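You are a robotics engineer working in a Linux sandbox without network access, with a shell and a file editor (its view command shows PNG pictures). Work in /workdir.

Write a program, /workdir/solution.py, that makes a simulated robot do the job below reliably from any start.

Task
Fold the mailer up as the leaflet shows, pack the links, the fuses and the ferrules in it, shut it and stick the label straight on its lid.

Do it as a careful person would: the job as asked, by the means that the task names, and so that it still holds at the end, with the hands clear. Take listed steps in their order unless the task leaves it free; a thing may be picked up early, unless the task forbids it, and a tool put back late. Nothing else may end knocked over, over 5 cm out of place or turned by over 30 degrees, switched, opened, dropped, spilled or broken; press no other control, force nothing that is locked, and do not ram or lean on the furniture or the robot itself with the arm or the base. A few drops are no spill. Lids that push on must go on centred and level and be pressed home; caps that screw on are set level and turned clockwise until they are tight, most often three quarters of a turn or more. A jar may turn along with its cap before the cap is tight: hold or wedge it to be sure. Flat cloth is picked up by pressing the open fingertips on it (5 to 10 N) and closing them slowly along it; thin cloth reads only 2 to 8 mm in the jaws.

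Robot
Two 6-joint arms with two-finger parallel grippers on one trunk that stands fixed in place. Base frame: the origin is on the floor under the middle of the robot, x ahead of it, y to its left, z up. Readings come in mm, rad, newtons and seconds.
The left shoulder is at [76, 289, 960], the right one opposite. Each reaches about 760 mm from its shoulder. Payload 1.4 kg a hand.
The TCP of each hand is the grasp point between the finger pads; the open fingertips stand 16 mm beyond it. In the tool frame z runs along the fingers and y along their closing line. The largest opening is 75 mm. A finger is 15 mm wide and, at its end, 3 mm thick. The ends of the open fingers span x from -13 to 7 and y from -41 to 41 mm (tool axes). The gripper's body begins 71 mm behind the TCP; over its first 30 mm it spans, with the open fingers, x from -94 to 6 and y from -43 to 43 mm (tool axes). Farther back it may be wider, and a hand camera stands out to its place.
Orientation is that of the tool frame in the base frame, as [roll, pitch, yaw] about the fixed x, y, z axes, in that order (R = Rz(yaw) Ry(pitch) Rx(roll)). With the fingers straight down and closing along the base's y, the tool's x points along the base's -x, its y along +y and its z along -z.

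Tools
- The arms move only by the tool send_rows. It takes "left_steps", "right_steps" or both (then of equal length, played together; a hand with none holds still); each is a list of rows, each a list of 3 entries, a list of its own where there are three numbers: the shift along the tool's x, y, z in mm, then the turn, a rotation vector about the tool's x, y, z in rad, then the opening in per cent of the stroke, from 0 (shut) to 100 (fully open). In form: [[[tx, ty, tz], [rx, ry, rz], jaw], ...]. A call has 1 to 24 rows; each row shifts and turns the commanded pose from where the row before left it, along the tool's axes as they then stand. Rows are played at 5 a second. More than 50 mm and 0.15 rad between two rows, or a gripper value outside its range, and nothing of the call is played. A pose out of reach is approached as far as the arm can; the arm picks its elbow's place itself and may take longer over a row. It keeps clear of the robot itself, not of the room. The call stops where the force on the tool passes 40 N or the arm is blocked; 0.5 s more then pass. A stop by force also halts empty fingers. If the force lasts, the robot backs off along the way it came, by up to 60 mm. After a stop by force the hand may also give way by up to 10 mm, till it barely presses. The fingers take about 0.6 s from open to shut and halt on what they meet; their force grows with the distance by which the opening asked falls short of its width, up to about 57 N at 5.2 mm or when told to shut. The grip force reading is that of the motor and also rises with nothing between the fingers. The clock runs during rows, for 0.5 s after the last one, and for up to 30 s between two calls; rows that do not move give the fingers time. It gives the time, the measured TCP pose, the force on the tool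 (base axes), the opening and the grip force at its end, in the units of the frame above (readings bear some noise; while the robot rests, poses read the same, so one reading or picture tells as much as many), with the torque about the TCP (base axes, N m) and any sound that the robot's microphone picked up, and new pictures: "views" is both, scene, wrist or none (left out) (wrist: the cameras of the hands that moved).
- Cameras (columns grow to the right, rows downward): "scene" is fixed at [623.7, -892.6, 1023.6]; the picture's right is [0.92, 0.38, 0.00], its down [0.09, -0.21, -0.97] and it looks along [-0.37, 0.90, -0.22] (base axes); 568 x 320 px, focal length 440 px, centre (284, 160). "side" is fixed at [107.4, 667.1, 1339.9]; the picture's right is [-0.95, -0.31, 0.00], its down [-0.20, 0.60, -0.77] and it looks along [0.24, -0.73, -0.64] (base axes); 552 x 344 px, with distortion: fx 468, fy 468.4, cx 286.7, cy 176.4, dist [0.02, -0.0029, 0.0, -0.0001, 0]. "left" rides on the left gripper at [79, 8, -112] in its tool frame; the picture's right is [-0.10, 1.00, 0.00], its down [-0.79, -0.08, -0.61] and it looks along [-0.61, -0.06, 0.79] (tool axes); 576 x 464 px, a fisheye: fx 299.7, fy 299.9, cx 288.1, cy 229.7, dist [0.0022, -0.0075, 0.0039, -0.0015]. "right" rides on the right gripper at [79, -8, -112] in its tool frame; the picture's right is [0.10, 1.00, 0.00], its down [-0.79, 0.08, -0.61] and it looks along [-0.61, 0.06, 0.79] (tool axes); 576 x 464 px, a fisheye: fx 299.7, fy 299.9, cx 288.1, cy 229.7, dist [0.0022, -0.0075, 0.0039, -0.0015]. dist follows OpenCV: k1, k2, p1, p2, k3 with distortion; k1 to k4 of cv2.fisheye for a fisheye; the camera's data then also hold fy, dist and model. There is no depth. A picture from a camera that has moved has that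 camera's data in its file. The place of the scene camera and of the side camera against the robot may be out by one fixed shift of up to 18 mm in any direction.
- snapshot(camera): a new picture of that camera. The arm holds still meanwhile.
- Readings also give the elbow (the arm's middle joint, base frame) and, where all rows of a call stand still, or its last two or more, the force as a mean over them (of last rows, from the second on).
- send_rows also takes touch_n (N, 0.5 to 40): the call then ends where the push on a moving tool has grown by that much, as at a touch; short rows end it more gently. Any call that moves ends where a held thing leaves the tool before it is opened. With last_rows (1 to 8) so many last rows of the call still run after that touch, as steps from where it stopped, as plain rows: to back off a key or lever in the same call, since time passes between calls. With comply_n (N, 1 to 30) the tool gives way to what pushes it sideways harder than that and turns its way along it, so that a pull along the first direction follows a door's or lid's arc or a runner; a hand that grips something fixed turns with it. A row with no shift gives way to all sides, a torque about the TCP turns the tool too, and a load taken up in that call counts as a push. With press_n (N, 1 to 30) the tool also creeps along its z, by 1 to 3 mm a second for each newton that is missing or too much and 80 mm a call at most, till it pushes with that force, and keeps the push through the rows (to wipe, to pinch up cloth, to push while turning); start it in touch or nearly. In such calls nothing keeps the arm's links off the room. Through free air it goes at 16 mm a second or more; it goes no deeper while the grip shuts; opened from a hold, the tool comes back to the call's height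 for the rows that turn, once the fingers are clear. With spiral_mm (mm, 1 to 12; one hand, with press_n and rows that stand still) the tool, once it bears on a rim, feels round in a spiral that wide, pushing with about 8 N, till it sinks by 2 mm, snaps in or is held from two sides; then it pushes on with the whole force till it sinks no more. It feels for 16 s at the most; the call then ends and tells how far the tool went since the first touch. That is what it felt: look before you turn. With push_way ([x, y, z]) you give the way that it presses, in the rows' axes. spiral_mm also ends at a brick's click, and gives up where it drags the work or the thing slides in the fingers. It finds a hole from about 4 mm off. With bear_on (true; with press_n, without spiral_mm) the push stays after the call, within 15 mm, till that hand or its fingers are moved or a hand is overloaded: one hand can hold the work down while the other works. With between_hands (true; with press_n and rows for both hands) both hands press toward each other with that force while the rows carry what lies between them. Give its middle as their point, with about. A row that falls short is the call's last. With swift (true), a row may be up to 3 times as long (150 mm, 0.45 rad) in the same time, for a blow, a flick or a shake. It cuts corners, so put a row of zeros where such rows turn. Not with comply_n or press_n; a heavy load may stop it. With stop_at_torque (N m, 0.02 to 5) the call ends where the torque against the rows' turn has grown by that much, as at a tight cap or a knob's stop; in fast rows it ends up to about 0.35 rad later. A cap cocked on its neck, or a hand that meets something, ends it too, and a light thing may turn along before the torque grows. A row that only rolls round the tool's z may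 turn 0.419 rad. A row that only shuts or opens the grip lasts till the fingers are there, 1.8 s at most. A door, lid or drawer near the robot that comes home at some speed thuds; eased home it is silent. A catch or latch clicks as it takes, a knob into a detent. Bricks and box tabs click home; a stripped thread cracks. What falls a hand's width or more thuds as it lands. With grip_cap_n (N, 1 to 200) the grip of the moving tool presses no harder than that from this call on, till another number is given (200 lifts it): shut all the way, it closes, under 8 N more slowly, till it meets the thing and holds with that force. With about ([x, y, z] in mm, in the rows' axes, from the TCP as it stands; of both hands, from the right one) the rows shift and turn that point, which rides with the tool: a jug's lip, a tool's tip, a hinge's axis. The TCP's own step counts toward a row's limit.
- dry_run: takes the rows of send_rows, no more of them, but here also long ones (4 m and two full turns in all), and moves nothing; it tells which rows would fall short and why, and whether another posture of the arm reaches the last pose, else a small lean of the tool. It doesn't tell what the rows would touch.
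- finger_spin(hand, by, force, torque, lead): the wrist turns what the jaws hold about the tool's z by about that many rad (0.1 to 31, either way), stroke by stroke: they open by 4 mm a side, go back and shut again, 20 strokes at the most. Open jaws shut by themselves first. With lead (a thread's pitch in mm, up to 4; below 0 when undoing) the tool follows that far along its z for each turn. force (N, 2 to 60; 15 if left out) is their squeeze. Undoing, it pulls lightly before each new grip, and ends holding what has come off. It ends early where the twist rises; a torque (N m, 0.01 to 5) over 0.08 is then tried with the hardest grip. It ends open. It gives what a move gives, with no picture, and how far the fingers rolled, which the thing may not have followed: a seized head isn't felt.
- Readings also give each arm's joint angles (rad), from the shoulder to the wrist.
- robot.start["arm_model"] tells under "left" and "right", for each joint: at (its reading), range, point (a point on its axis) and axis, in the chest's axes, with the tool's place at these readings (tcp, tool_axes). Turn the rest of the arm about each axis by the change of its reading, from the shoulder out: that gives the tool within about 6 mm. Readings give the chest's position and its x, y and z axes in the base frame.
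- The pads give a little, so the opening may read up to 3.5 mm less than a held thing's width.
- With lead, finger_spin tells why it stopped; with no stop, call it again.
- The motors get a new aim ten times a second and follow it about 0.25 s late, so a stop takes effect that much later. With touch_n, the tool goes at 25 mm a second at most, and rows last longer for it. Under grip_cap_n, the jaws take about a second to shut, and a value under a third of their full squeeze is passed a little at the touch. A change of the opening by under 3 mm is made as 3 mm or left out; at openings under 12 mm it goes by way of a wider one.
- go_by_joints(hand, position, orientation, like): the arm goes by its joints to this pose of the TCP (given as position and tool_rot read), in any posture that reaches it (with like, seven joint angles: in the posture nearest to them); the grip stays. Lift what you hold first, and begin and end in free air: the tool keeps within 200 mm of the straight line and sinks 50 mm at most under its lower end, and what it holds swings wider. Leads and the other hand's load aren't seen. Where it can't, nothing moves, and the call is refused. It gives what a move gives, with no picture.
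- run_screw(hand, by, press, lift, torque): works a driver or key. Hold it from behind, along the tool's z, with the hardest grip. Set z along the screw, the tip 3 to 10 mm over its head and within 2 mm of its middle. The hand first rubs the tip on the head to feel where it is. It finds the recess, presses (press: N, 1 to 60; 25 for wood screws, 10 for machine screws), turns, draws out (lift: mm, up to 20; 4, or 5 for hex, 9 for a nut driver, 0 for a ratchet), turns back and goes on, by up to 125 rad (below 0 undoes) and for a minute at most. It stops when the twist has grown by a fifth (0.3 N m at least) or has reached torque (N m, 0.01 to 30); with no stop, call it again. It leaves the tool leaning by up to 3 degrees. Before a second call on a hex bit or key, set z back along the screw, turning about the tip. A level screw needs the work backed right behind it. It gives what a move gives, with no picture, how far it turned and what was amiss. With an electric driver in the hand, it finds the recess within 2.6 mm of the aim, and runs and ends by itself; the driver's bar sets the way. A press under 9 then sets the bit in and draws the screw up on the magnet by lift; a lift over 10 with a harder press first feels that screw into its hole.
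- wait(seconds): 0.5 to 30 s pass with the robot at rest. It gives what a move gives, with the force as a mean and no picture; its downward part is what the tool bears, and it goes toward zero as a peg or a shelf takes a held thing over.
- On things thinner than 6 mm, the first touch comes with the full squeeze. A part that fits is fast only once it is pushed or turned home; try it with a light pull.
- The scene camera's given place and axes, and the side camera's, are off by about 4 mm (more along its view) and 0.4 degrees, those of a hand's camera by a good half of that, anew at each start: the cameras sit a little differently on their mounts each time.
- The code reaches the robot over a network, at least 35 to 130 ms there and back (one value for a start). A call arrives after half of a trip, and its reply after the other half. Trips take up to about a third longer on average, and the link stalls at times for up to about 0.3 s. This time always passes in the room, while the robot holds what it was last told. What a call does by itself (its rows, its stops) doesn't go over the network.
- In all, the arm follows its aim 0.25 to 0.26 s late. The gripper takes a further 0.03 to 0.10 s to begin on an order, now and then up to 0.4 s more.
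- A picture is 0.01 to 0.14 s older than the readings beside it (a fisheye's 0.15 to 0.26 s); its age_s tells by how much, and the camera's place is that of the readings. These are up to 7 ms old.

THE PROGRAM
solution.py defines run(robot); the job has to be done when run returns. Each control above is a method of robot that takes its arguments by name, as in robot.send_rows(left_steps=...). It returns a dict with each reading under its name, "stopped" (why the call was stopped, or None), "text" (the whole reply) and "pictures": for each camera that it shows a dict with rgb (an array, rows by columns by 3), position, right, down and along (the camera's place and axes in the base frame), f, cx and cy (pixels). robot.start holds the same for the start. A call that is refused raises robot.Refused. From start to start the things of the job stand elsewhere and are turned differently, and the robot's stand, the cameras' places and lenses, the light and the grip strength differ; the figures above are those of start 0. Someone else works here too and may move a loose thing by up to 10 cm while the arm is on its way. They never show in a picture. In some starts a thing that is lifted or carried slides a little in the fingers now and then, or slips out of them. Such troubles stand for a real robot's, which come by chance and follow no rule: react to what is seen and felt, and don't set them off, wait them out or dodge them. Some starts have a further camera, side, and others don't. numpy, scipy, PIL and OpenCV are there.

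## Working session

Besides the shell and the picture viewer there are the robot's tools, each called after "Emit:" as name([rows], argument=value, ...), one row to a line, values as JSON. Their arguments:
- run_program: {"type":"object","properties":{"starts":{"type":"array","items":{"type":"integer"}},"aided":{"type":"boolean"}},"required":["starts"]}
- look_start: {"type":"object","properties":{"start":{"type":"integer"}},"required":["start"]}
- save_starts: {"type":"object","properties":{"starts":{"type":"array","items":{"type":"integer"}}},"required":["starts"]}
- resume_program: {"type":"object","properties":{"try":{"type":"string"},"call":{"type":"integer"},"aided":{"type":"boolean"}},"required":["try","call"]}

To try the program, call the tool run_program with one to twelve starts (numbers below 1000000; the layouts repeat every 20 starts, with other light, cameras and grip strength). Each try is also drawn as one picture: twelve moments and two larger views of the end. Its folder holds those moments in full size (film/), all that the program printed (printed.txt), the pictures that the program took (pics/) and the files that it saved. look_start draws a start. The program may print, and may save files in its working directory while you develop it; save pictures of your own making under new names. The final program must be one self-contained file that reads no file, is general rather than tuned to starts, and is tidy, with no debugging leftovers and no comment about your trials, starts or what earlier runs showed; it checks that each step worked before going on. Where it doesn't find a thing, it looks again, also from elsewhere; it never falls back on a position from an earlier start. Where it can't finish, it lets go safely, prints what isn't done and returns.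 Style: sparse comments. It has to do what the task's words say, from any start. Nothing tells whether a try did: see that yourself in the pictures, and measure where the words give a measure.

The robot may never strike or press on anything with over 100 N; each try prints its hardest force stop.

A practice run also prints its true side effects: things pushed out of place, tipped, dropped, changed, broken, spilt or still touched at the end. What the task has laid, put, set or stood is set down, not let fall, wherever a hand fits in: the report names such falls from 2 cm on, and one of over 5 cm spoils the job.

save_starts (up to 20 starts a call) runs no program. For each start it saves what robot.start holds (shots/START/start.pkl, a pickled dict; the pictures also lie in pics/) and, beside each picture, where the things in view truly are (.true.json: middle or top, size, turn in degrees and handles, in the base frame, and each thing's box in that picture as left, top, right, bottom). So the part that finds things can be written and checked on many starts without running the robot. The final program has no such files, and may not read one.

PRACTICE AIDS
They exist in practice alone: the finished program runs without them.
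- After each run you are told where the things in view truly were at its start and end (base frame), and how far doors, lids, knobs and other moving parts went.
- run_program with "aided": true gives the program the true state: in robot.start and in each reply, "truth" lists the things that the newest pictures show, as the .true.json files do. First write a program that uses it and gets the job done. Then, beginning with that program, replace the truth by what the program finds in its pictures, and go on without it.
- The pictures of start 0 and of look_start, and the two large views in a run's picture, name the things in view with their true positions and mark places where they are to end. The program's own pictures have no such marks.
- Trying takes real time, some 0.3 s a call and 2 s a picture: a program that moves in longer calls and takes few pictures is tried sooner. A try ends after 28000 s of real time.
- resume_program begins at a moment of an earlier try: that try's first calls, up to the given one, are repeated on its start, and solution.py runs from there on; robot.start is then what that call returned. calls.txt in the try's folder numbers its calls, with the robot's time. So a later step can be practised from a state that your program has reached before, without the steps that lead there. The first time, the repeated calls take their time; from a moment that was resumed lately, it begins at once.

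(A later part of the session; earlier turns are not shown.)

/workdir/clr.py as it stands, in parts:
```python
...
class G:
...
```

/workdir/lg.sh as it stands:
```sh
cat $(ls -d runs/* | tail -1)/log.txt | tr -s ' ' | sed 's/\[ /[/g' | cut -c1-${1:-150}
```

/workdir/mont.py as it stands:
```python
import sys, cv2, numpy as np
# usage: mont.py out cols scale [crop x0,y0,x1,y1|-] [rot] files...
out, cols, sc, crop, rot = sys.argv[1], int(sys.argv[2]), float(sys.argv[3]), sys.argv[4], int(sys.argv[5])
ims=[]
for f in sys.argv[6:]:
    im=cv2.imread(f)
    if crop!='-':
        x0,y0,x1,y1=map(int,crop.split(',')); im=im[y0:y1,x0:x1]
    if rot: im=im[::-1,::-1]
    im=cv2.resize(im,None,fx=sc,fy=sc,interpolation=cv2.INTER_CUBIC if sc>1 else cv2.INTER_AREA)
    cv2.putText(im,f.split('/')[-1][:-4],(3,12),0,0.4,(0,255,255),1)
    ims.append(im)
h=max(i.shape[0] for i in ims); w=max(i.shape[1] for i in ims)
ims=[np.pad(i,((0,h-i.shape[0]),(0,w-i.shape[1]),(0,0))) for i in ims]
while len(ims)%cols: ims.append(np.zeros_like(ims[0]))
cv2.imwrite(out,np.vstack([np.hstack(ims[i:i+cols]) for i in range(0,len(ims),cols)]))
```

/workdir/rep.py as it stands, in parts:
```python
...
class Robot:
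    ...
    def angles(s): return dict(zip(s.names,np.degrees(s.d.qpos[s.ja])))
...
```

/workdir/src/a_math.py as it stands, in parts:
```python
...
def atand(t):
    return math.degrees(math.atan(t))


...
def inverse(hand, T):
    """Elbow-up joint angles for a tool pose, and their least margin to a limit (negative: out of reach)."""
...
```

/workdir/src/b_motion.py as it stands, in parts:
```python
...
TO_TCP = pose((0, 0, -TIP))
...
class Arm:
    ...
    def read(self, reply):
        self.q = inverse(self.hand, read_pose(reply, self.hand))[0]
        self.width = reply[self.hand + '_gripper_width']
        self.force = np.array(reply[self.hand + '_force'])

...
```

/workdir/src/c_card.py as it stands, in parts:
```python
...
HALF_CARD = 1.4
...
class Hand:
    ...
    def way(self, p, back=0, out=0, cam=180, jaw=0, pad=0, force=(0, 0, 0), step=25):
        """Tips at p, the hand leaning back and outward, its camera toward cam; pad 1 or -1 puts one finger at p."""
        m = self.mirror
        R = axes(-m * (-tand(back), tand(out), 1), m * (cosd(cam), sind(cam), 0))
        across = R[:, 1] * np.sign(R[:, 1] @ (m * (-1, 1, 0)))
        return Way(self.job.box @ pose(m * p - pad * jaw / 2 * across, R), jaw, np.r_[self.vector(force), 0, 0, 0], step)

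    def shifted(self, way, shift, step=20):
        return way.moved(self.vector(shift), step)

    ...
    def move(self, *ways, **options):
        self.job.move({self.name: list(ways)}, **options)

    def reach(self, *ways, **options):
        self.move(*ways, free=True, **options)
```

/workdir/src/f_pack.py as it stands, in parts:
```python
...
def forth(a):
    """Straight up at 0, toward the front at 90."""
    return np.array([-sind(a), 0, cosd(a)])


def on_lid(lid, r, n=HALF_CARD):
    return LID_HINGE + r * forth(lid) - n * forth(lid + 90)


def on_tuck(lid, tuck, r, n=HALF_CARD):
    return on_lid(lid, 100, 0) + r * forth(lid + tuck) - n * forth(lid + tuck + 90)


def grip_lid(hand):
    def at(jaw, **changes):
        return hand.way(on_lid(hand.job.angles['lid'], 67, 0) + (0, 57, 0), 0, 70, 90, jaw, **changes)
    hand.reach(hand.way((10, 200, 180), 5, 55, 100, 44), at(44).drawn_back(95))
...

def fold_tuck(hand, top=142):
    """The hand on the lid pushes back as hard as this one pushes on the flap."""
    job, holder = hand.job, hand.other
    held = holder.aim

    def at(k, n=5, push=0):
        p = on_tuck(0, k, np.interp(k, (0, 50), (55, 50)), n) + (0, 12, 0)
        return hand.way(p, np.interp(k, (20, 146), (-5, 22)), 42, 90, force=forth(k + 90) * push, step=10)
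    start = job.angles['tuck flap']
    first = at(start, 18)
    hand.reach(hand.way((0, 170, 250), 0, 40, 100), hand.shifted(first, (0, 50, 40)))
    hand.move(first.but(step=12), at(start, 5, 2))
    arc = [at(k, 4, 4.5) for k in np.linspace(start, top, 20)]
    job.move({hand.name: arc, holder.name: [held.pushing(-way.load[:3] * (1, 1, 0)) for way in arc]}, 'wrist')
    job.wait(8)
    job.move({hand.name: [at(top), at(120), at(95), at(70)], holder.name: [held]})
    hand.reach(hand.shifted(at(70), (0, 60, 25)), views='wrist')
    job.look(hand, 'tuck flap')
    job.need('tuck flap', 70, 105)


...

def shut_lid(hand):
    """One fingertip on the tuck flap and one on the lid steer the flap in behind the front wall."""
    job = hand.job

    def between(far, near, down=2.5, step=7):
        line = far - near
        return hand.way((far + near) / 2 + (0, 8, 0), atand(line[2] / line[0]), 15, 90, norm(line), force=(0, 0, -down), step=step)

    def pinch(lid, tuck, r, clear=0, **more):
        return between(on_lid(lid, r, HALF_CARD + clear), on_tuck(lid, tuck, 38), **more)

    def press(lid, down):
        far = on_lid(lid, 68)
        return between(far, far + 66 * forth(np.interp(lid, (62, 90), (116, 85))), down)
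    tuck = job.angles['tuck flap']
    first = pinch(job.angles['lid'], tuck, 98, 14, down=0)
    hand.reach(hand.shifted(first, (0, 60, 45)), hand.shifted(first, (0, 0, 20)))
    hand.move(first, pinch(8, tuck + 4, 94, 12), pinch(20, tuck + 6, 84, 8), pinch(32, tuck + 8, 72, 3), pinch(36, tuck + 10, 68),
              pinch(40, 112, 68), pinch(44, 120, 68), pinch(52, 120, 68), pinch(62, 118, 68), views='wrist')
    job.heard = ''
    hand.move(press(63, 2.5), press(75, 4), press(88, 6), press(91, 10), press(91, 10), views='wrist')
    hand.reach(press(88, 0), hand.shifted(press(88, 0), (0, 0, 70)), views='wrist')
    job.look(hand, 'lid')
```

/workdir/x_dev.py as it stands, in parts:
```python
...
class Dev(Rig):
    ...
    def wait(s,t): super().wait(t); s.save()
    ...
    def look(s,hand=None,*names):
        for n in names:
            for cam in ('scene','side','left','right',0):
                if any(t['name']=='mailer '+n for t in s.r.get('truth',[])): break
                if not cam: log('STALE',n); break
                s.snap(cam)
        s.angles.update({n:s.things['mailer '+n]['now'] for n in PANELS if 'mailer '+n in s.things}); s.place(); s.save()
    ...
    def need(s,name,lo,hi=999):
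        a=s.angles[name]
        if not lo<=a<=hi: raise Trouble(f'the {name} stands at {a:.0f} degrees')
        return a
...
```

Emit:
resume_program(try="087_start16", call=178, aided=true)

```text
start 16: the program ran to its end; ended at 545 s after 9 calls; force stops 0; side effects: mb box lid is still touched; mb box left dust is still touched; picture: runs/090_start16/film.png
truly, at the start (base frame, mm): mailer middle [324.0, 10.0, 721.0], turned -87.0 degrees; links middle [565.0, -179.0, 737.0], turned -4.0 degrees; mailer inside top [328.0, 10.0, 723.0], turned -87.0 degrees; fuses middle [560.0, -257.0, 737.0], turned -4.0 degrees; ferrules middle [554.0, -334.0, 737.0], turned -4.0 degrees; label middle [441.0, 424.0, 795.0], turned -91.0 degrees; mailer left outer wall middle [318.0, 129.0, 721.0], turned to -0.0 degrees (shut 90.0, open 0.0); mailer left wall top middle [316.0, 168.0, 721.0], turned to -0.0 degrees (shut 90.0, open 0.0); mailer left back ear middle [404.0, 117.0, 721.0], turned to 0.0 degrees (shut 90.0, open 0.0); mailer left front ear middle [233.0, 109.0, 721.0], turned to -0.0 degrees (shut 90.0, open 0.0); mailer left inner wall middle [314.0, 206.0, 721.0], turned to -0.0 degrees (shut 90.0, open 0.0); mailer back wall middle [411.0, 15.0, 721.0], turned to -0.0 degrees (shut 90.0, open 0.0); mailer front wall middle [237.0, 6.0, 721.0], turned to 0.0 degrees (shut 90.0, open 0.0); mailer left lid wing middle [491.0, 117.0, 721.0], turned to 0.0 degrees (shut 90.0, open 0.0); mailer lid middle [496.0, 19.0, 721.0], turned to -0.0 degrees (shut 90.0, open 0.0); mailer right outer wall middle [330.0, -109.0, 721.0], turned to -0.0 degrees (shut 90.0, open 0.0)
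truly, at the end (base frame, mm): mailer middle [379.0, -1.0, 729.0], turned -94.0 degrees; links middle [386.0, 0.0, 738.0], turned -3.0 degrees; mailer inside top [383.0, -1.0, 730.0], turned -94.0 degrees; fuses middle [391.0, -4.0, 753.0], turned -1.0 degrees; ferrules middle [394.0, -3.0, 769.0], turned -1.0 degrees; label middle [441.0, 424.0, 795.0], turned -91.0 degrees; mailer left lid wing middle [448.0, 93.0, 841.0], turned to -1.7 degrees (shut 90.0, open 0.0); mailer lid middle [441.0, -5.0, 842.0], turned to 8.6 degrees (shut 90.0, open 0.0); mailer left wall top middle [395.0, 78.0, 800.0], turned to 83.5 degrees (shut 90.0, open 0.0); mailer tuck flap middle [413.0, -3.0, 905.0], turned to 64.2 degrees (shut 90.0, open 0.0); mailer left back ear middle [417.0, 77.0, 759.0], turned to 89.5 degrees (shut 90.0, open 0.0); mailer left inner wall middle [389.0, 75.0, 766.0], turned to 95.9 degrees (shut 90.0, open 0.0); mailer left outer wall middle [389.0, 82.0, 765.0], turned to 89.6 degrees (shut 90.0, open 0.0); mailer right lid wing middle [435.0, -103.0, 841.0], turned to 0.8 degrees (shut 90.0, open 0.0); mailer back wall middle [435.0, -5.0, 757.0], turned to 89.8 degrees (shut 90.0, open 0.0); mailer left front ear middle [361.0, 80.0, 767.0], turned to 89.5 degrees (shut 90.0, open 0.0)
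truly, parts that move: mailer left outer wall turns from 90 (shut) to 0 (open) degrees: -0 at the start, -0 to 89.6 on the way, 89.6 at the end; mailer left wall top turns from 90 (shut) to 0 (open) degrees: -0 at the start, -0 to 83.5 on the way, 83.5 at the end; mailer left back ear turns from 90 (shut) to 0 (open) degrees: 0 at the start, 0 to 89.5 on the way, 89.5 at the end; mailer left front ear turns from 90 (shut) to 0 (open) degrees: -0 at the start, -0 to 89.5 on the way, 89.5 at the end; mailer left inner wall turns from 90 (shut) to 0 (open) degrees: -0 at the start, -0 to 95.9 on the way, 95.9 at the end; mailer back wall turns from 90 (shut) to 0 (open) degrees: -0 at the start, -0 to 90.2 on the way, 89.8 at the end; mailer front wall turns from 90 (shut) to 0 (open) degrees: 0 at the start, 0 to 90.2 on the way, 90.2 at the end; mailer left lid wing turns from 90 (shut) to 0 (open) degrees: 0 at the start, -2.3 to 0 on the way, -1.7 at the end
```

```bash
cd /workdir && ./lg.sh | sed 's/links.*//'
```

```text
179 grip_lid l e-3,0,-1 F-3,-1,0
180 grip_lid l e-4,1,-2 F0,1,2 box-5,1,-1,0 
181 grip_lid l e-5,0,-4 F2,1,5 box-5,1,-1,0
182 fold_tuck r e6,0,-3 F-6,-1,-3 box-5,1,-1,0
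183 fold_tuck r e-5,2,-6 F-2,0,-1 box-5,1,-1,0 tuck=5
184 fold_tuck r e4,2,19 F-8,-5,13 l e7,5,-8 F7,1,-1 box-5,5,2,21 lid=24 tuck=107 
186 fold_tuck r e-1,0,-2 F-2,-1,0 l e-1,4,-5 F2,3,6 box-10,3,1,10 lid=10 tuck=73 
187 fold_tuck r e-2,-1,0 F2,1,1 box-10,3,0,9 tuck=64
TROUBLE the tuck flap stands at 64 degrees
```

```bash
cd /workdir && ls runs/090*/pics | tr '\n' ' '; python3 -c "
import pickle,numpy as np
st=pickle.load(open('runs/090_start16/states.pkl','rb'))
d=pickle.loads(st[184]); print(d['things']['mailer tuck flap']); print(d['things']['mailer lid'])"; python3 mont.py v/a.png 2 1 - 0 $(ls runs/090*/pics/*.png | sed -n '4,5p')
```

```text
234_left.json 234_left.png 235_left.json 235_left.png 237_right.json 237_right.png 238_left.json 238_left.png 238_right.json 238_right.png 241_left.json 241_left.png 241_right.json 241_right.png 242_right.json 242_right.png {'name': 'mailer tuck flap', 'centre': [422.0, -3.0, 876.0], 'handles': [[399.0, -2.0, 868.0]], 'moves': 'turns', 'axis': [-0.04, -1.0, -0.01], 'pivot': [452.0, -4.0, 888.0], 'now': 107.4, 'shut_open': [90.0, 0.0]}
{'name': 'mailer lid', 'centre': [455.0, -4.0, 838.0], 'moves': 'turns', 'axis': [-0.04, -1.0, -0.01], 'pivot': [458.0, -4.0, 788.0], 'now': 24.3, 'shut_open': [90.0, 0.0]}
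```

View /workdir/v/a.png

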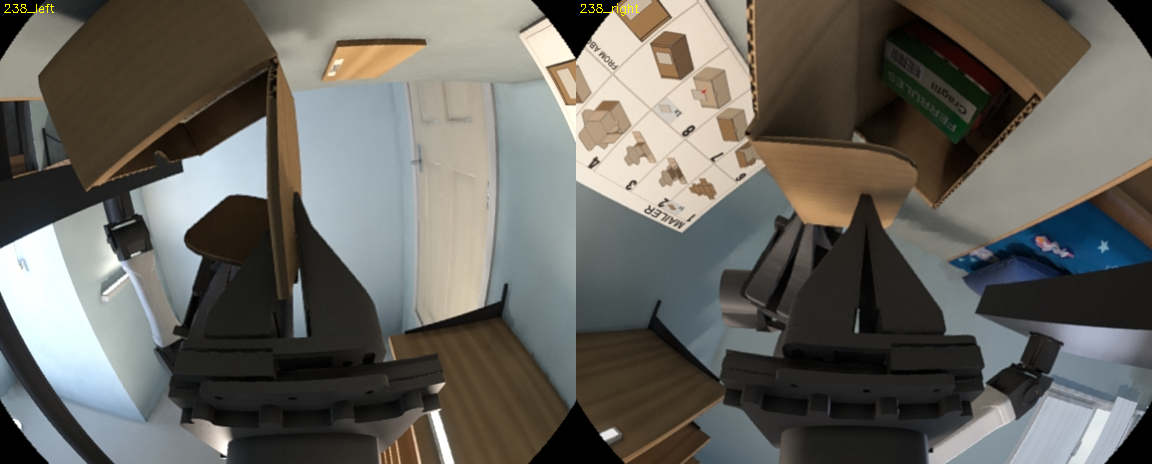

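```bash
cd /workdir && sed -i "s/angles\['lid'\], 67, 0) + (0, 57, 0), 0, 70, 90/angles['lid'], 42, 0) + (0, 60, 0), 0, 70, 90/" src/f_pack.py && python3 b.py 16 "g.keepon=1; g.look(); grip_lid(L); fold_tuck(R); fold_wing(R); R.reach(rest(R)); free_lid(L); grip_front_wall(R); fold_wing(L); L.reach(rest(L)); free_front_wall(R)" 087 178
```

```text
(no output)
```

Emit:
resume_program(try="087_start16", call=178, aided=true)

```text
start 16: the program ran to its end; ended at 612 s after 26 calls; force stops 0; side effects: none; picture: runs/091_start16/film.png
truly, at the start (base frame, mm): mailer middle [324.0, 10.0, 721.0], turned -87.0 degrees; links middle [565.0, -179.0, 737.0], turned -4.0 degrees; mailer inside top [328.0, 10.0, 723.0], turned -87.0 degrees; fuses middle [560.0, -257.0, 737.0], turned -4.0 degrees; ferrules middle [554.0, -334.0, 737.0], turned -4.0 degrees; label middle [441.0, 424.0, 795.0], turned -91.0 degrees; mailer left outer wall middle [318.0, 129.0, 721.0], turned to -0.0 degrees (shut 90.0, open 0.0); mailer left wall top middle [316.0, 168.0, 721.0], turned to -0.0 degrees (shut 90.0, open 0.0); mailer left back ear middle [404.0, 117.0, 721.0], turned to 0.0 degrees (shut 90.0, open 0.0); mailer left front ear middle [233.0, 109.0, 721.0], turned to -0.0 degrees (shut 90.0, open 0.0); mailer left inner wall middle [314.0, 206.0, 721.0], turned to -0.0 degrees (shut 90.0, open 0.0); mailer back wall middle [411.0, 15.0, 721.0], turned to -0.0 degrees (shut 90.0, open 0.0); mailer front wall middle [237.0, 6.0, 721.0], turned to 0.0 degrees (shut 90.0, open 0.0); mailer left lid wing middle [491.0, 117.0, 721.0], turned to 0.0 degrees (shut 90.0, open 0.0); mailer lid middle [496.0, 19.0, 721.0], turned to -0.0 degrees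 (shut 90.0, open 0.0); mailer right outer wall middle [330.0, -109.0, 721.0], turned to -0.0 degrees (shut 90.0, open 0.0)
truly, at the end (base frame, mm): mailer middle [391.0, 0.0, 721.0], turned -93.0 degrees; fuses middle [397.0, -2.0, 747.0], turned -1.0 degrees; ferrules middle [398.0, -1.0, 763.0], turned -1.0 degrees; label middle [441.0, 424.0, 795.0], turned -91.0 degrees; mailer left lid wing middle [423.0, 71.0, 842.0], turned to 88.1 degrees (shut 90.0, open 0.0); mailer left wall top middle [395.0, 80.0, 793.0], turned to 83.5 degrees (shut 90.0, open 0.0); mailer right lid wing middle [416.0, -72.0, 842.0], turned to 94.7 degrees (shut 90.0, open 0.0); mailer right wall top middle [387.0, -80.0, 793.0], turned to 86.4 degrees (shut 90.0, open 0.0); mailer left outer wall middle [396.0, 83.0, 757.0], turned to 89.6 degrees (shut 90.0, open 0.0); mailer left inner wall middle [395.0, 76.0, 759.0], turned to 95.9 degrees (shut 90.0, open 0.0); mailer right outer wall middle [387.0, -84.0, 757.0], turned to 89.6 degrees (shut 90.0, open 0.0); mailer right inner wall middle [387.0, -77.0, 758.0], turned to 93.0 degrees (shut 90.0, open 0.0); mailer right back ear middle [416.0, -82.0, 756.0], turned to 89.5 degrees (shut 90.0, open 0.0); mailer tuck flap middle [415.0, -2.0, 894.0], turned to 89.0 degrees (shut 90.0, open 0.0); mailer lid middle [445.0, -3.0, 842.0], turned to -1.2 degrees (shut 90.0, open 0.0); mailer front wall middle [340.0, 2.0, 757.0], turned to 90.4 degrees (shut 90.0, open 0.0)
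truly, parts that move: mailer left outer wall turns from 90 (shut) to 0 (open) degrees: -0 at the start, -0 to 89.6 on the way, 89.6 at the end; mailer left wall top turns from 90 (shut) to 0 (open) degrees: -0 at the start, -0 to 83.5 on the way, 83.5 at the end; mailer left back ear turns from 90 (shut) to 0 (open) degrees: 0 at the start, 0 to 89.5 on the way, 89.5 at the end; mailer left front ear turns from 90 (shut) to 0 (open) degrees: -0 at the start, -0 to 89.5 on the way, 89.5 at the end; mailer left inner wall turns from 90 (shut) to 0 (open) degrees: -0 at the start, -0 to 95.9 on the way, 95.9 at the end; mailer back wall turns from 90 (shut) to 0 (open) degrees: -0 at the start, -0 to 90.7 on the way, 89.3 at the end; mailer front wall turns from 90 (shut) to 0 (open) degrees: 0 at the start, 0 to 90.4 on the way, 90.4 at the end; mailer left lid wing turns from 90 (shut) to 0 (open) degrees: 0 at the start, -0.7 to 148.8 on the way, 88.1 at the end
```

```bash
cd /workdir && ./lg.sh | sed 's/links.*//'
```

```text
179 grip_lid l e-4,0,-1 F-4,-1,0
180 grip_lid l e-2,1,1 F0,1,2 box-2,0,0,0 Lwing=2
181 grip_lid l e-3,1,0 F1,1,6 box-2,0,0,0
182 fold_tuck r e6,0,-3 F-6,-2,-4 box-2,0,0,0
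183 fold_tuck r e-5,1,-6 F6,1,0 box-2,0,-1,0 tuck=5
184 fold_tuck r e1,10,-5 F-2,-1,2 l e-7,0,0 F3,0,7 box-4,0,-1,0 tuck=149 
186 fold_tuck r e-3,2,-4 F-5,-1,-1 l e-4,0,0 F1,0,6 box-3,-1,-1,0 tuck=90
187 fold_tuck r e-2,0,0 F4,2,0 box-3,-1,-1,0
188 fold_wing r e-2,7,1 F0,-1,1 
189 fold_wing r e-2,0,0 F-2,-3,2 Rwing=159
191 fold_wing r e-2,1,4 F0,1,-2 Rwing=95
192 run r e3,-5,-1 F4,0,0
193 free_lid l e-5,0,-1 F-1,0,1
194 free_lid l e3,0,1 F2,1,0
195 grip_front_wall r e-3,3,-4 F-1,-1,2
196 grip_front_wall r e-1,0,-1 F-1,-1,2 box1,7,-1,0 fuses8,6,26,1,0 ferrules8,7,42,2,0
197 grip_front_wall r e-5,6,-6 F-1,0,20 box1,7,-1,0
198 fold_wing l e1,-2,-1 F1,0,1 box1,7,-1,0
199 fold_wing l e0,3,11 F-2,2,1 box1,7,-1,0 Lwing=148 
201 fold_wing l e-4,1,3 F-1,-1,-2 box1,7,-1,0 Lwing=88
202 run l e4,-2,-1 F3,1,1 
203 free_front_wall r e3,-2,0 F0,0,1 box4,-1,3,0 fuses10,-2,26,5,0 ferrules11,-1,42,5,0
204 free_front_wall r e2,-1,3 F-1,0,-2 box4,-1,3,0
```

```bash
cd /workdir && python3 b.py 16 "g.look(); stepwise(g); shut_lid(R)" 091 204
```

```text
(no output)
```

Emit:
resume_program(try="091_start16", call=204, aided=true)

```text
start 16: the program ran to its end; ended at 636 s after 18 calls; force stops 0; side effects: mb box lid is still touched; mb box flap is still touched; picture: runs/092_start16/film.png
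truly, at the start (base frame, mm): mailer middle [324.0, 10.0, 721.0], turned -87.0 degrees; links middle [565.0, -179.0, 737.0], turned -4.0 degrees; mailer inside top [328.0, 10.0, 723.0], turned -87.0 degrees; fuses middle [560.0, -257.0, 737.0], turned -4.0 degrees; ferrules middle [554.0, -334.0, 737.0], turned -4.0 degrees; label middle [441.0, 424.0, 795.0], turned -91.0 degrees; mailer left outer wall middle [318.0, 129.0, 721.0], turned to -0.0 degrees (shut 90.0, open 0.0); mailer left wall top middle [316.0, 168.0, 721.0], turned to -0.0 degrees (shut 90.0, open 0.0); mailer left back ear middle [404.0, 117.0, 721.0], turned to 0.0 degrees (shut 90.0, open 0.0); mailer left front ear middle [233.0, 109.0, 721.0], turned to -0.0 degrees (shut 90.0, open 0.0); mailer left inner wall middle [314.0, 206.0, 721.0], turned to -0.0 degrees (shut 90.0, open 0.0); mailer back wall middle [411.0, 15.0, 721.0], turned to -0.0 degrees (shut 90.0, open 0.0); mailer front wall middle [237.0, 6.0, 721.0], turned to 0.0 degrees (shut 90.0, open 0.0); mailer left lid wing middle [491.0, 117.0, 721.0], turned to 0.0 degrees (shut 90.0, open 0.0); mailer lid middle [496.0, 19.0, 721.0], turned to -0.0 degrees (shut 90.0, open 0.0); mailer right outer wall middle [330.0, -109.0, 721.0], turned to -0.0 degrees (shut 90.0, open 0.0)
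truly, at the end (base frame, mm): mailer middle [289.0, -2.0, 726.0], turned -95.0 degrees; mailer inside top [293.0, -2.0, 727.0], turned -95.0 degrees; fuses middle [300.0, -4.0, 751.0], turned -3.0 degrees; ferrules middle [302.0, -3.0, 767.0], turned -3.0 degrees; label middle [441.0, 424.0, 795.0], turned -91.0 degrees; mailer tuck flap middle [327.0, -5.0, 894.0], turned to 90.8 degrees (shut 90.0, open 0.0); mailer lid middle [353.0, -7.0, 842.0], turned to -0.8 degrees (shut 90.0, open 0.0); mailer right lid wing middle [322.0, -74.0, 844.0], turned to 94.5 degrees (shut 90.0, open 0.0); mailer left lid wing middle [333.0, 68.0, 844.0], turned to 88.1 degrees (shut 90.0, open 0.0); mailer right wall top middle [289.0, -82.0, 797.0], turned to 86.4 degrees (shut 90.0, open 0.0); mailer back wall middle [344.0, -6.0, 757.0], turned to 89.6 degrees (shut 90.0, open 0.0); mailer left wall top middle [302.0, 78.0, 797.0], turned to 83.4 degrees (shut 90.0, open 0.0); mailer right inner wall middle [287.0, -78.0, 763.0], turned to 93.0 degrees (shut 90.0, open 0.0); mailer right back ear middle [315.0, -84.0, 758.0], turned to 89.5 degrees (shut 90.0, open 0.0); mailer front wall middle [242.0, 2.0, 766.0], turned to 90.4 degrees (shut 90.0, open 0.0); mailer right outer wall middle [286.0, -85.0, 762.0], turned to 89.6 degrees (shut 90.0, open 0.0)
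truly, parts that move: mailer left outer wall turns from 90 (shut) to 0 (open) degrees: -0 at the start, -0 to 89.7 on the way, 89.6 at the end; mailer left wall top turns from 90 (shut) to 0 (open) degrees: -0 at the start, -0 to 83.5 on the way, 83.4 at the end; mailer left back ear turns from 90 (shut) to 0 (open) degrees: 0 at the start, 0 to 89.5 on the way, 89.5 at the end; mailer left front ear turns from 90 (shut) to 0 (open) degrees: -0 at the start, -0 to -0 on the way, -0 at the end; mailer left inner wall turns from 90 (shut) to 0 (open) degrees: -0 at the start, -0 to 95.9 on the way, 95.9 at the end; mailer back wall turns from 90 (shut) to 0 (open) degrees: -0 at the start, -0 to 91.1 on the way, 89.6 at the end; mailer front wall turns from 90 (shut) to 0 (open) degrees: 0 at the start, 0 to 90.4 on the way, 90.4 at the end; mailer left lid wing turns from 90 (shut) to 0 (open) degrees: 0 at the start, -0.7 to 148.8 on the way, 88.1 at the end
```

```bash
cd /workdir && ./lg.sh | sed 's/links.*//;s/fuses.*//'
```

```text
205 shut_lid r e2,-4,-8 F-7,-4,-2
206 shut_lid r e-1,-1,-4 F-5,-5,-2
207 shut_lid r e2,-2,1 F3,2,1 tuck=95
208 shut_lid r e1,0,-6 F4,3,1 lid=5 tuck=106
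209 shut_lid r e8,1,-2 F4,2,2 lid=9 tuck=110
210 shut_lid r e13,-1,4 F3,0,3 box-6,1,-1,0 lid=14 tuck=118 
211 shut_lid r e14,-2,4 F1,0,4 box-9,1,-1,0 tuck=125 
212 shut_lid r e8,-1,3 F0,-2,1 box-22,2,-3,0 tuck=140 
213 shut_lid r e6,-1,5 F3,3,2 box-23,2,-2,0 lid=20 tuck=146
214 shut_lid r e5,-1,5 F3,1,2 box-23,2,-2,0 lid=30 
215 shut_lid r e5,-1,7 F0,2,5 box-23,2,-2,0 lid=40
216 shut_lid r e11,-4,10 F2,0,2 box-28,3,-2,0 lid=27 tuck=95 
217 shut_lid r e25,-6,12 F1,-3,4 box-29,3,-2,0 lid=18 tuck=99
218 shut_lid r e31,-6,18 F-3,-3,11 box-34,4,-2,0 lid=7 tuck=105 
219 shut_lid r e34,-5,20 F-4,-2,16 box-34,4,-2,1
220 shut_lid r e34,-6,20 F-2,-2,16 box-34,4,-2,1
221 shut_lid r e31,-9,19 F4,0,5 box-34,4,-2,0
222 shut_lid r e-17,7,-17 F1,1,-2 box-102,-7,-2,5 lid=-1 tuck=91 
```

```bash
cd /workdir && python3 - <<'E'
s=open('src/f_pack.py').read()
a=s.index("def shut_lid(")
s=s[:a]+'''def shut_lid(hand):
    """Flap and lid are pinched together, so that the flap passes behind the front wall."""
    job = hand.job

    def at(lid, r, n, back, jaw, force=(0, 0, 0), step=6):
        return hand.way(on_lid(lid, r, n) + (0, 8, 0), back, 15, 90, jaw, -1, force, step)

    def swing(lid):
        force = (np.interp(lid, (0, 8, 25, 45), (0, -1.5, -1, 0)), 0, -np.interp(lid, (25, 45, 62), (7, 5, 4)))
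        return at(lid, 73, HALF_CARD, np.interp(lid, (0, 20, 62), (-3, 7, 36)), 24, force)
    start = job.angles['lid']
    first = at(start, 108, 8, -3, 54, step=10)
    hand.reach(hand.shifted(first, (0, 70, 45)), hand.shifted(first, (0, 0, 15)))
    hand.move(first, at(start, 88, 5, -3, 54, (0, 0, -1.5)), at(start, 76, 3, -3, 44, (0, 0, -2)),
              at(start, 73, 2, -3, 32, (0, 0, -2)), at(start, 73, HALF_CARD, -3, 24, (0, 0, -2)))
    hand.move(*[swing(lid) for lid in np.linspace(start, 66, 10)], views='wrist')
    job.heard = ''
    hand.move(*[at(lid, 73, HALF_CARD, back, jaw, (0, 0, -down)) for lid, back, jaw, down in
                ((67, 28, 36, 4), (69, 18, 50, 4), (76, 8, 60, 5), (88, 0, 60, 7), (90, 0, 60, 12), (90, 0, 60, 12))], views='wrist')
    hand.reach(at(88, 73, 4, 0, 60), at(90, 73, 70, 0, 60, step=15), views='wrist')
    job.look(hand, 'lid')
'''
open('src/f_pack.py','w').write(s)
E
python3 b.py 16 "g.look(); stepwise(g); shut_lid(R)" 091 204
```

```text
(no output)
```

Emit:
resume_program(try="091_start16", call=204, aided=true)

```text
start 16: the program ran to its end; ended at 643 s after 26 calls; force stops 0; side effects: none; picture: runs/093_start16/film.png
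truly, at the start (base frame, mm): mailer middle [324.0, 10.0, 721.0], turned -87.0 degrees; links middle [565.0, -179.0, 737.0], turned -4.0 degrees; mailer inside top [328.0, 10.0, 723.0], turned -87.0 degrees; fuses middle [560.0, -257.0, 737.0], turned -4.0 degrees; ferrules middle [554.0, -334.0, 737.0], turned -4.0 degrees; label middle [441.0, 424.0, 795.0], turned -91.0 degrees; mailer left outer wall middle [318.0, 129.0, 721.0], turned to -0.0 degrees (shut 90.0, open 0.0); mailer left wall top middle [316.0, 168.0, 721.0], turned to -0.0 degrees (shut 90.0, open 0.0); mailer left back ear middle [404.0, 117.0, 721.0], turned to 0.0 degrees (shut 90.0, open 0.0); mailer left front ear middle [233.0, 109.0, 721.0], turned to -0.0 degrees (shut 90.0, open 0.0); mailer left inner wall middle [314.0, 206.0, 721.0], turned to -0.0 degrees (shut 90.0, open 0.0); mailer back wall middle [411.0, 15.0, 721.0], turned to -0.0 degrees (shut 90.0, open 0.0); mailer front wall middle [237.0, 6.0, 721.0], turned to 0.0 degrees (shut 90.0, open 0.0); mailer left lid wing middle [491.0, 117.0, 721.0], turned to 0.0 degrees (shut 90.0, open 0.0); mailer lid middle [496.0, 19.0, 721.0], turned to -0.0 degrees (shut 90.0, open 0.0); mailer right outer wall middle [330.0, -109.0, 721.0], turned to -0.0 degrees (shut 90.0, open 0.0)
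truly, at the end (base frame, mm): mailer middle [362.0, 0.0, 721.0], turned -94.0 degrees; fuses middle [369.0, -2.0, 747.0], turned -2.0 degrees; ferrules middle [370.0, -1.0, 763.0], turned -1.0 degrees; label middle [441.0, 424.0, 795.0], turned -91.0 degrees; mailer lid middle [366.0, 0.0, 812.0], turned to 66.0 degrees (shut 90.0, open 0.0); mailer tuck flap middle [316.0, 3.0, 800.0], turned to 106.3 degrees (shut 90.0, open 0.0); mailer right lid wing middle [352.0, -69.0, 788.0], turned to 94.5 degrees (shut 90.0, open 0.0); mailer right wall top middle [356.0, -80.0, 793.0], turned to 86.4 degrees (shut 90.0, open 0.0); mailer front wall middle [310.0, 3.0, 757.0], turned to 89.4 degrees (shut 90.0, open 0.0); mailer left lid wing middle [361.0, 73.0, 788.0], turned to 88.8 degrees (shut 90.0, open 0.0); mailer left wall top middle [367.0, 80.0, 793.0], turned to 83.4 degrees (shut 90.0, open 0.0); mailer right inner wall middle [357.0, -76.0, 758.0], turned to 93.0 degrees (shut 90.0, open 0.0); mailer back wall middle [412.0, -3.0, 757.0], turned to 91.1 degrees (shut 90.0, open 0.0); mailer right outer wall middle [356.0, -83.0, 757.0], turned to 89.6 degrees (shut 90.0, open 0.0); mailer left inner wall middle [366.0, 76.0, 759.0], turned to 96.0 degrees (shut 90.0, open 0.0); mailer left outer wall middle [367.0, 83.0, 757.0], turned to 89.6 degrees (shut 90.0, open 0.0)
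truly, parts that move: mailer left outer wall turns from 90 (shut) to 0 (open) degrees: -0 at the start, -0 to 89.7 on the way, 89.6 at the end; mailer left wall top turns from 90 (shut) to 0 (open) degrees: -0 at the start, -0 to 83.5 on the way, 83.4 at the end; mailer left back ear turns from 90 (shut) to 0 (open) degrees: 0 at the start, 0 to 0 on the way, 0 at the end; mailer left front ear turns from 90 (shut) to 0 (open) degrees: -0 at the start, -0 to -0 on the way, -0 at the end; mailer left inner wall turns from 90 (shut) to 0 (open) degrees: -0 at the start, -0 to 96 on the way, 96 at the end; mailer back wall turns from 90 (shut) to 0 (open) degrees: -0 at the start, -0 to 91.1 on the way, 91.1 at the end; mailer front wall turns from 90 (shut) to 0 (open) degrees: 0 at the start, 0 to 90.4 on the way, 89.4 at the end; mailer left lid wing turns from 90 (shut) to 0 (open) degrees: 0 at the start, 0 to 89.2 on the way, 88.8 at the end
```

```bash
cd /workdir && ./lg.sh | sed 's/links.*//;s/fuses.*//'
```

```text
205 shut_lid r e2,-4,-8 F-6,-3,-1
206 shut_lid r e0,0,-4 F-4,-5,-2
207 shut_lid r e1,-1,-2 F7,4,2
208 shut_lid r e0,-1,-2 F3,2,2 lid=2 tuck=107
209 shut_lid r e-1,1,-3 F-2,0,1 tuck=123
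210 shut_lid r e-2,1,-1 F-4,0,2 tuck=134
211 shut_lid r e-2,2,-1 F-4,-1,1 box-2,0,0,0 tuck=144
212 shut_lid r e-3,3,-9 F0,0,4 box-2,0,0,0 tuck=150
213 shut_lid r e-3,3,-16 F7,5,3 box-3,-1,-1,0 lid=9 tuck=153 
214 shut_lid r e-8,7,-15 F5,4,3 box-16,-4,-2,0 
215 shut_lid r e-5,7,-14 F2,0,2 box-19,-4,-1,0 lid=12 
216 shut_lid r e-4,7,-11 F4,1,2 box-26,-3,-1,0 
217 shut_lid r e0,7,-7 F3,-1,4 box-27,-2,-1,0 lid=16
218 shut_lid r e2,7,-3 F2,1,4 box-27,-2,-1,0 lid=22
219 shut_lid r e3,7,1 F4,2,3 box-27,-2,-1,0 lid=28 
 ! 220 stopped in row 2 (right hand): the held thing left the tool; the commanded pose is now the measured one
221 shut_lid r e0,6,-1 F2,0,5 box-29,-2,-1,0 lid=42 tuck=158 
222 shut_lid r e-1,6,1 F2,1,5 box-29,-2,-1,0 lid=52 
223 shut_lid r e1,5,0 F1,-2,2 box-29,-2,-1,0 tuck=142
224 shut_lid r e4,4,1 F1,0,4 box-29,-2,-1,0 tuck=127
225 shut_lid r e3,4,-2 F-2,-2,5 box-29,-2,-1,0 lid=68 tuck=107
226 shut_lid r e3,4,1 F-4,-2,9 box-29,-2,-1,0 lid=86 tuck=98
227 shut_lid r e2,4,0 F1,1,16 box-29,-2,-1,0 lid=91 tuck=94
228 shut_lid r e2,3,0 F2,0,16 box-29,-2,-1,0
229 shut_lid r e2,2,-1 F0,-1,-1 box-29,-2,-1,0 lid=89
230 shut_lid r e-1,-1,-2 F-1,-1,-2 box-29,-2,-1,0 lid=66 tuck=106
```

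```bash
cd /workdir && python3 b.py 16 "g.look(); g.keepon=1
def at(l,r,n,F=0): return R.way(on_lid(l,r,n)+(0,0,0),5,15,90,0,0,(0,0,-F),6)
R.reach(at(66,90,25))
R.move(at(66,90,1.4,2),at(80,90,1.4,4),at(90,90,1.4,6))
for F in (14,22,30): R.move(*[at(90,90,1.4,F)]*3)
g.wait(8); g.snap('scene'); g.snap('side')
R.reach(at(88,90,4),at(90,90,70),views='both')" 093 230
```

```text
(no output)
```

Emit:
resume_program(try="093_start16", call=230, aided=true)

```text
start 16: the program ran to its end; ended at 666 s after 9 calls; force stops 0; side effects: none; picture: runs/094_start16/film.png
truly, at the start (base frame, mm): mailer middle [324.0, 10.0, 721.0], turned -87.0 degrees; links middle [565.0, -179.0, 737.0], turned -4.0 degrees; mailer inside top [328.0, 10.0, 723.0], turned -87.0 degrees; fuses middle [560.0, -257.0, 737.0], turned -4.0 degrees; ferrules middle [554.0, -334.0, 737.0], turned -4.0 degrees; label middle [441.0, 424.0, 795.0], turned -91.0 degrees; mailer left outer wall middle [318.0, 129.0, 721.0], turned to -0.0 degrees (shut 90.0, open 0.0); mailer left wall top middle [316.0, 168.0, 721.0], turned to -0.0 degrees (shut 90.0, open 0.0); mailer left back ear middle [404.0, 117.0, 721.0], turned to 0.0 degrees (shut 90.0, open 0.0); mailer left front ear middle [233.0, 109.0, 721.0], turned to -0.0 degrees (shut 90.0, open 0.0); mailer left inner wall middle [314.0, 206.0, 721.0], turned to -0.0 degrees (shut 90.0, open 0.0); mailer back wall middle [411.0, 15.0, 721.0], turned to -0.0 degrees (shut 90.0, open 0.0); mailer front wall middle [237.0, 6.0, 721.0], turned to 0.0 degrees (shut 90.0, open 0.0); mailer left lid wing middle [491.0, 117.0, 721.0], turned to 0.0 degrees (shut 90.0, open 0.0); mailer lid middle [496.0, 19.0, 721.0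], turned to -0.0 degrees (shut 90.0, open 0.0); mailer right outer wall middle [330.0, -109.0, 721.0], turned to -0.0 degrees (shut 90.0, open 0.0)
truly, at the end (base frame, mm): mailer middle [361.0, 0.0, 721.0], turned -94.0 degrees; ferrules middle [370.0, -1.0, 763.0], turned -1.0 degrees; label middle [441.0, 424.0, 795.0], turned -91.0 degrees; mailer lid middle [363.0, 0.0, 806.0], turned to 73.8 degrees (shut 90.0, open 0.0); mailer tuck flap middle [314.0, 3.0, 787.0], turned to 102.6 degrees (shut 90.0, open 0.0); mailer front wall middle [310.0, 3.0, 757.0], turned to 89.4 degrees (shut 90.0, open 0.0); mailer right wall top middle [356.0, -80.0, 793.0], turned to 86.4 degrees (shut 90.0, open 0.0); mailer left wall top middle [367.0, 80.0, 793.0], turned to 83.4 degrees (shut 90.0, open 0.0); mailer right lid wing middle [353.0, -70.0, 780.0], turned to 94.5 degrees (shut 90.0, open 0.0); mailer left lid wing middle [362.0, 73.0, 780.0], turned to 88.9 degrees (shut 90.0, open 0.0); mailer right front ear middle [327.0, -78.0, 756.0], turned to 89.5 degrees (shut 90.0, open 0.0); mailer right inner wall middle [357.0, -76.0, 758.0], turned to 93.0 degrees (shut 90.0, open 0.0); mailer left inner wall middle [366.0, 76.0, 759.0], turned to 96.0 degrees (shut 90.0, open 0.0); mailer back wall middle [412.0, -3.0, 757.0], turned to 91.1 degrees (shut 90.0, open 0.0); mailer right outer wall middle [356.0, -83.0, 757.0], turned to 89.6 degrees (shut 90.0, open 0.0); mailer left outer wall middle [367.0, 83.0, 757.0], turned to 89.6 degrees (shut 90.0, open 0.0)
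truly, parts that move: mailer left outer wall turns from 90 (shut) to 0 (open) degrees: -0 at the start, -0 to 89.7 on the way, 89.6 at the end; mailer left wall top turns from 90 (shut) to 0 (open) degrees: -0 at the start, -0 to 83.5 on the way, 83.4 at the end; mailer left back ear turns from 90 (shut) to 0 (open) degrees: 0 at the start, 0 to 0 on the way, 0 at the end; mailer left front ear turns from 90 (shut) to 0 (open) degrees: -0 at the start, -0 to -0 on the way, -0 at the end; mailer left inner wall turns from 90 (shut) to 0 (open) degrees: -0 at the start, -0 to 96 on the way, 96 at the end; mailer back wall turns from 90 (shut) to 0 (open) degrees: -0 at the start, -0 to 91.1 on the way, 91.1 at the end; mailer front wall turns from 90 (shut) to 0 (open) degrees: 0 at the start, 0 to 90.4 on the way, 89.4 at the end; mailer left lid wing turns from 90 (shut) to 0 (open) degrees: 0 at the start, 0 to 89.2 on the way, 88.9 at the end
```

```bash
cd /workdir && ./lg.sh | sed 's/links.*//;s/fuses.*//'; python3 - <<'E'
import pickle
st=pickle.load(open('/workdir/runs/094_start16/states.pkl','rb'))
for k in sorted(st):
    d=pickle.loads(st[k])['things']; print(k,[d['mailer '+n]['now'] for n in ('lid','tuck flap','front wall','back wall','left lid wing','right lid wing')])
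E
```

```text
231 run r e-5,-1,0 F2,2,0
232 run r e-2,3,-1 F2,2,11 lid=92 tuck=94
233 run r e-3,4,-2 F1,1,17
234 run r e-5,7,-4 F0,0,23
235 run r e-7,10,-8 F2,1,29
237 snap
238 snap
239 run r e2,-1,-1 F-1,0,-2 lid=74 tuck=103
230 [66.0, 106.3, 89.4, 91.1, 88.8, 94.5]
231 [66.0, 106.3, 89.4, 91.1, 88.8, 94.5]
232 [91.5, 94.3, 89.4, 91.1, 89.2, 94.5]
233 [91.5, 94.3, 89.4, 91.1, 89.2, 94.5]
234 [91.5, 94.3, 89.4, 91.1, 89.2, 94.5]
235 [91.5, 94.3, 89.4, 91.1, 89.2, 94.5]
236 [91.5, 94.3, 89.4, 91.1, 89.2, 94.5]
237 [91.5, 94.3, 89.4, 91.1, 89.2, 94.5]
238 [91.5, 94.3, 89.4, 91.1, 89.2, 94.5]
239 [73.8, 102.6, 89.4, 91.1, 88.9, 94.5]
```

```bash
cd /workdir && python3 - <<'E'
s=open('src/f_pack.py').read()
s=s.replace("def fold_tuck(hand, top=142):","def fold_tuck(hand, top=108):").replace("""    job.wait(8)
    job.move({hand.name: [at(top), at(120), at(95), at(70)], holder.name: [held]})
    hand.reach(hand.shifted(at(70), (0, 60, 25)), views='wrist')""","""    job.move({hand.name: [at(top), at(80), at(45)], holder.name: [held]})
    hand.reach(hand.shifted(at(45), (0, 60, 25)), views='wrist')""").replace("job.need('tuck flap', 70, 105)","job.need('tuck flap', 40, 80)")
a=s.index("def shut_lid(")
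s=s[:a]+'''def shut_lid(hand):
    """One fingertip on the tuck flap and one on the lid steer the flap in behind the front wall."""
    job = hand.job
    slack = job.angles['tuck flap']

    def between(far, near, force):
        line = far - near
        return hand.way((far + near) / 2 + (0, 8, 0), atand(line[2] / line[0]), 15, 90, norm(line), force=force, step=7)

    def flap_push(lid, tuck):
        return forth(lid + tuck + 90) * 3.6 * min(1, (tuck - slack) / 50)

    def lead(lid, tuck, jaw, n=HALF_CARD):
        near = on_tuck(lid, tuck, 42, n)
        return between(near - jaw * forth(83), near, flap_push(lid, tuck))

    def pinch(lid, tuck, r):
        return between(on_lid(lid, r), on_tuck(lid, tuck, 42), flap_push(lid, tuck) + forth(lid + 90) * np.interp(lid, (15, 50), (1.3, 3.3)))

    def press(lid, jaw, back, down):
        return between(on_lid(lid, 68), on_lid(lid, 68) + jaw * forth(90 + back), (0, 0, -down))
    start = job.angles['lid']
    first = lead(start, slack, 60, 12)
    hand.reach(hand.shifted(first, (0, 70, 45)), hand.shifted(first, (0, 0, 15)))
    hand.move(first, lead(start + 2, 78, 60), lead(start + 6, 92, 54), pinch(15, 95, 80), pinch(24, 96, 76), pinch(33, 98, 72),
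              pinch(41, 103, 69), pinch(44, 112, 68), pinch(47, 120, 68), pinch(54, 120, 68), pinch(63, 118, 68), views='wrist')
    hand.move(press(66, 52, 22, 4), press(76, 62, 8, 5), press(88, 62, 0, 8), press(91, 62, 0, 14), views='wrist')
    job.wait(20)
    hand.reach(press(88, 62, 0, 0), hand.shifted(press(88, 62, 0, 0), (0, 0, 70)), views='wrist')
    job.look(hand, 'lid')
'''
open('src/f_pack.py','w').write(s)
E
python3 b.py 16 "g.look(); grip_lid(L); fold_tuck(R); fold_wing(R); R.reach(rest(R)); free_lid(L); grip_front_wall(R); fold_wing(L); L.reach(rest(L)); free_front_wall(R); g.snap('left'); g.look(); stepwise(g); shut_lid(R)" 087 178
```

```text
  LIMIT right shut_lid -0.44
  LIMIT right shut_lid -0.71
  LIMIT right shut_lid -0.6
```

Emit:
resume_program(try="087_start16", call=178, aided=true)

```text
start 16: the program ran to its end; ended at 595 s after 22 calls; force stops 0; side effects: mb box front is still touched; picture: runs/095_start16/film.png
truly, at the start (base frame, mm): mailer middle [324.0, 10.0, 721.0], turned -87.0 degrees; links middle [565.0, -179.0, 737.0], turned -4.0 degrees; mailer inside top [328.0, 10.0, 723.0], turned -87.0 degrees; fuses middle [560.0, -257.0, 737.0], turned -4.0 degrees; ferrules middle [554.0, -334.0, 737.0], turned -4.0 degrees; label middle [441.0, 424.0, 795.0], turned -91.0 degrees; mailer left outer wall middle [318.0, 129.0, 721.0], turned to -0.0 degrees (shut 90.0, open 0.0); mailer left wall top middle [316.0, 168.0, 721.0], turned to -0.0 degrees (shut 90.0, open 0.0); mailer left back ear middle [404.0, 117.0, 721.0], turned to 0.0 degrees (shut 90.0, open 0.0); mailer left front ear middle [233.0, 109.0, 721.0], turned to -0.0 degrees (shut 90.0, open 0.0); mailer left inner wall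 middle [314.0, 206.0, 721.0], turned to -0.0 degrees (shut 90.0, open 0.0); mailer back wall middle [411.0, 15.0, 721.0], turned to -0.0 degrees (shut 90.0, open 0.0); mailer front wall middle [237.0, 6.0, 721.0], turned to 0.0 degrees (shut 90.0, open 0.0); mailer left lid wing middle [491.0, 117.0, 721.0], turned to 0.0 degrees (shut 90.0, open 0.0); mailer lid middle [496.0, 19.0, 721.0], turned to -0.0 degrees (shut 90.0, open 0.0); mailer right outer wall middle [330.0, -109.0, 721.0], turned to -0.0 degrees (shut 90.0, open 0.0)
truly, at the end (base frame, mm): mailer middle [387.0, -8.0, 722.0], turned -95.0 degrees; fuses middle [393.0, -10.0, 747.0], turned -3.0 degrees; ferrules middle [394.0, -8.0, 763.0], turned -3.0 degrees; label middle [441.0, 424.0, 795.0], turned -91.0 degrees; mailer front wall middle [336.0, -4.0, 757.0], turned to 89.9 degrees (shut 90.0, open 0.0); mailer right wall top middle [380.0, -88.0, 793.0], turned to 86.5 degrees (shut 90.0, open 0.0); mailer right inner wall middle [381.0, -84.0, 758.0], turned to 92.9 degrees (shut 90.0, open 0.0); mailer right outer wall middle [380.0, -91.0, 757.0], turned to 89.6 degrees (shut 90.0, open 0.0); mailer right back ear middle [410.0, -90.0, 756.0], turned to 89.5 degrees (shut 90.0, open 0.0); mailer left lid wing middle [422.0, 65.0, 843.0], turned to 81.5 degrees (shut 90.0, open 0.0); mailer right lid wing middle [410.0, -80.0, 843.0], turned to 94.1 degrees (shut 90.0, open 0.0); mailer left wall top middle [394.0, 72.0, 793.0], turned to 83.5 degrees (shut 90.0, open 0.0); mailer back wall middle [439.0, -13.0, 757.0], turned to 89.2 degrees (shut 90.0, open 0.0); mailer lid middle [441.0, -13.0, 842.0], turned to -1.4 degrees (shut 90.0, open 0.0); mailer left inner wall middle [394.0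, 68.0, 759.0], turned to 95.9 degrees (shut 90.0, open 0.0); mailer left outer wall middle [394.0, 75.0, 757.0], turned to 89.6 degrees (shut 90.0, open 0.0)
truly, parts that move: mailer left outer wall turns from 90 (shut) to 0 (open) degrees: -0 at the start, -0 to 89.6 on the way, 89.6 at the end; mailer left wall top turns from 90 (shut) to 0 (open) degrees: -0 at the start, -0 to 83.5 on the way, 83.5 at the end; mailer left back ear turns from 90 (shut) to 0 (open) degrees: 0 at the start, 0 to 89.5 on the way, 89.5 at the end; mailer left front ear turns from 90 (shut) to 0 (open) degrees: -0 at the start, -0 to 89.5 on the way, 89.5 at the end; mailer left inner wall turns from 90 (shut) to 0 (open) degrees: -0 at the start, -0 to 95.9 on the way, 95.9 at the end; mailer back wall turns from 90 (shut) to 0 (open) degrees: -0 at the start, -0 to 90.8 on the way, 89.2 at the end; mailer front wall turns from 90 (shut) to 0 (open) degrees: 0 at the start, 0 to 90.2 on the way, 89.9 at the end; mailer left lid wing turns from 90 (shut) to 0 (open) degrees: 0 at the start, -0.7 to 138 on the way, 81.5 at the end
```

```bash
cd /workdir && ./lg.sh | sed 's/links.*//;s/fuses.*//' | grep -E 'shut|tuck=|wing=|snap|TROU|!'
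```

```text
180 grip_lid l e-2,1,1 F0,1,2 box-2,0,0,0 Lwing=2
183 fold_tuck r e-5,1,-6 F8,2,2 box-2,0,-1,0 tuck=5
184 fold_tuck r e1,4,-2 F2,2,3 l e-5,0,-1 F-1,2,6 box-4,0,-2,0 tuck=112 
185 fold_tuck r e-1,0,-3 F-5,-2,-2 l e-4,0,0 F1,2,6 box-4,0,-2,0 tuck=57
188 fold_wing r e-2,0,0 F-3,-3,3 Rwing=158
190 fold_wing r e-1,1,4 F-1,3,-1 Rwing=94
198 fold_wing l e-1,5,7 F-2,3,2 box2,-3,0,0 lid=-3 Lwing=138 
200 fold_wing l e-4,2,3 F-1,-1,0 box2,-3,0,0 Lwing=82
TROUBLE the left lid wing stands at 82 degrees
```

```bash
cd /workdir && cat > w/p2.py <<'E'
from clr import *
for back in (-7,0):
 for out in (15,25,35):
  for z in (205,250):
    print(back,out,z,[float(round(inverse(RIGHT,G(x,y,0).hands[RIGHT].way((40,v,z),back,out,90).T@TO_TCP)[1],2)) for x,y,v in ((350,0,8),(390,0,8),(390,0,78),(390,60,8))])
E
./r w/p2.py; grep -n "LIMIT" /tmp/stub/log.txt | head -3; grep -n shut /tmp/stub/log.txt | head -3
```

```text
-7 15 205 [0.15, -0.12, 0.1, -0.55]
-7 15 250 [-0.1, -0.38, -0.14, -0.89]
-7 25 205 [0.36, 0.21, 0.26, -0.1]
-7 25 250 [0.16, -0.07, 0.05, -0.43]
-7 35 205 [0.55, 0.43, 0.39, 0.35]
-7 35 250 [0.37, 0.23, 0.21, 0.03]
0 15 205 [0.33, 0.2, 0.31, -0.21]
0 15 250 [0.13, -0.1, 0.11, -0.54]
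0 25 205 [0.53, 0.42, 0.45, 0.24]
0 25 250 [0.34, 0.22, 0.26, -0.09]
0 35 205 [0.71, 0.62, 0.57, 0.6]
0 35 250 [0.54, 0.43, 0.4, 0.36]
82:  LIMIT right shut_lid -0.44
85:  LIMIT right shut_lid -0.71
88:  LIMIT right shut_lid -0.6
82:  LIMIT right shut_lid -0.44
84:217 shut_lid r e-19,9,-20 F0,0,0
85:  LIMIT right shut_lid -0.71
```

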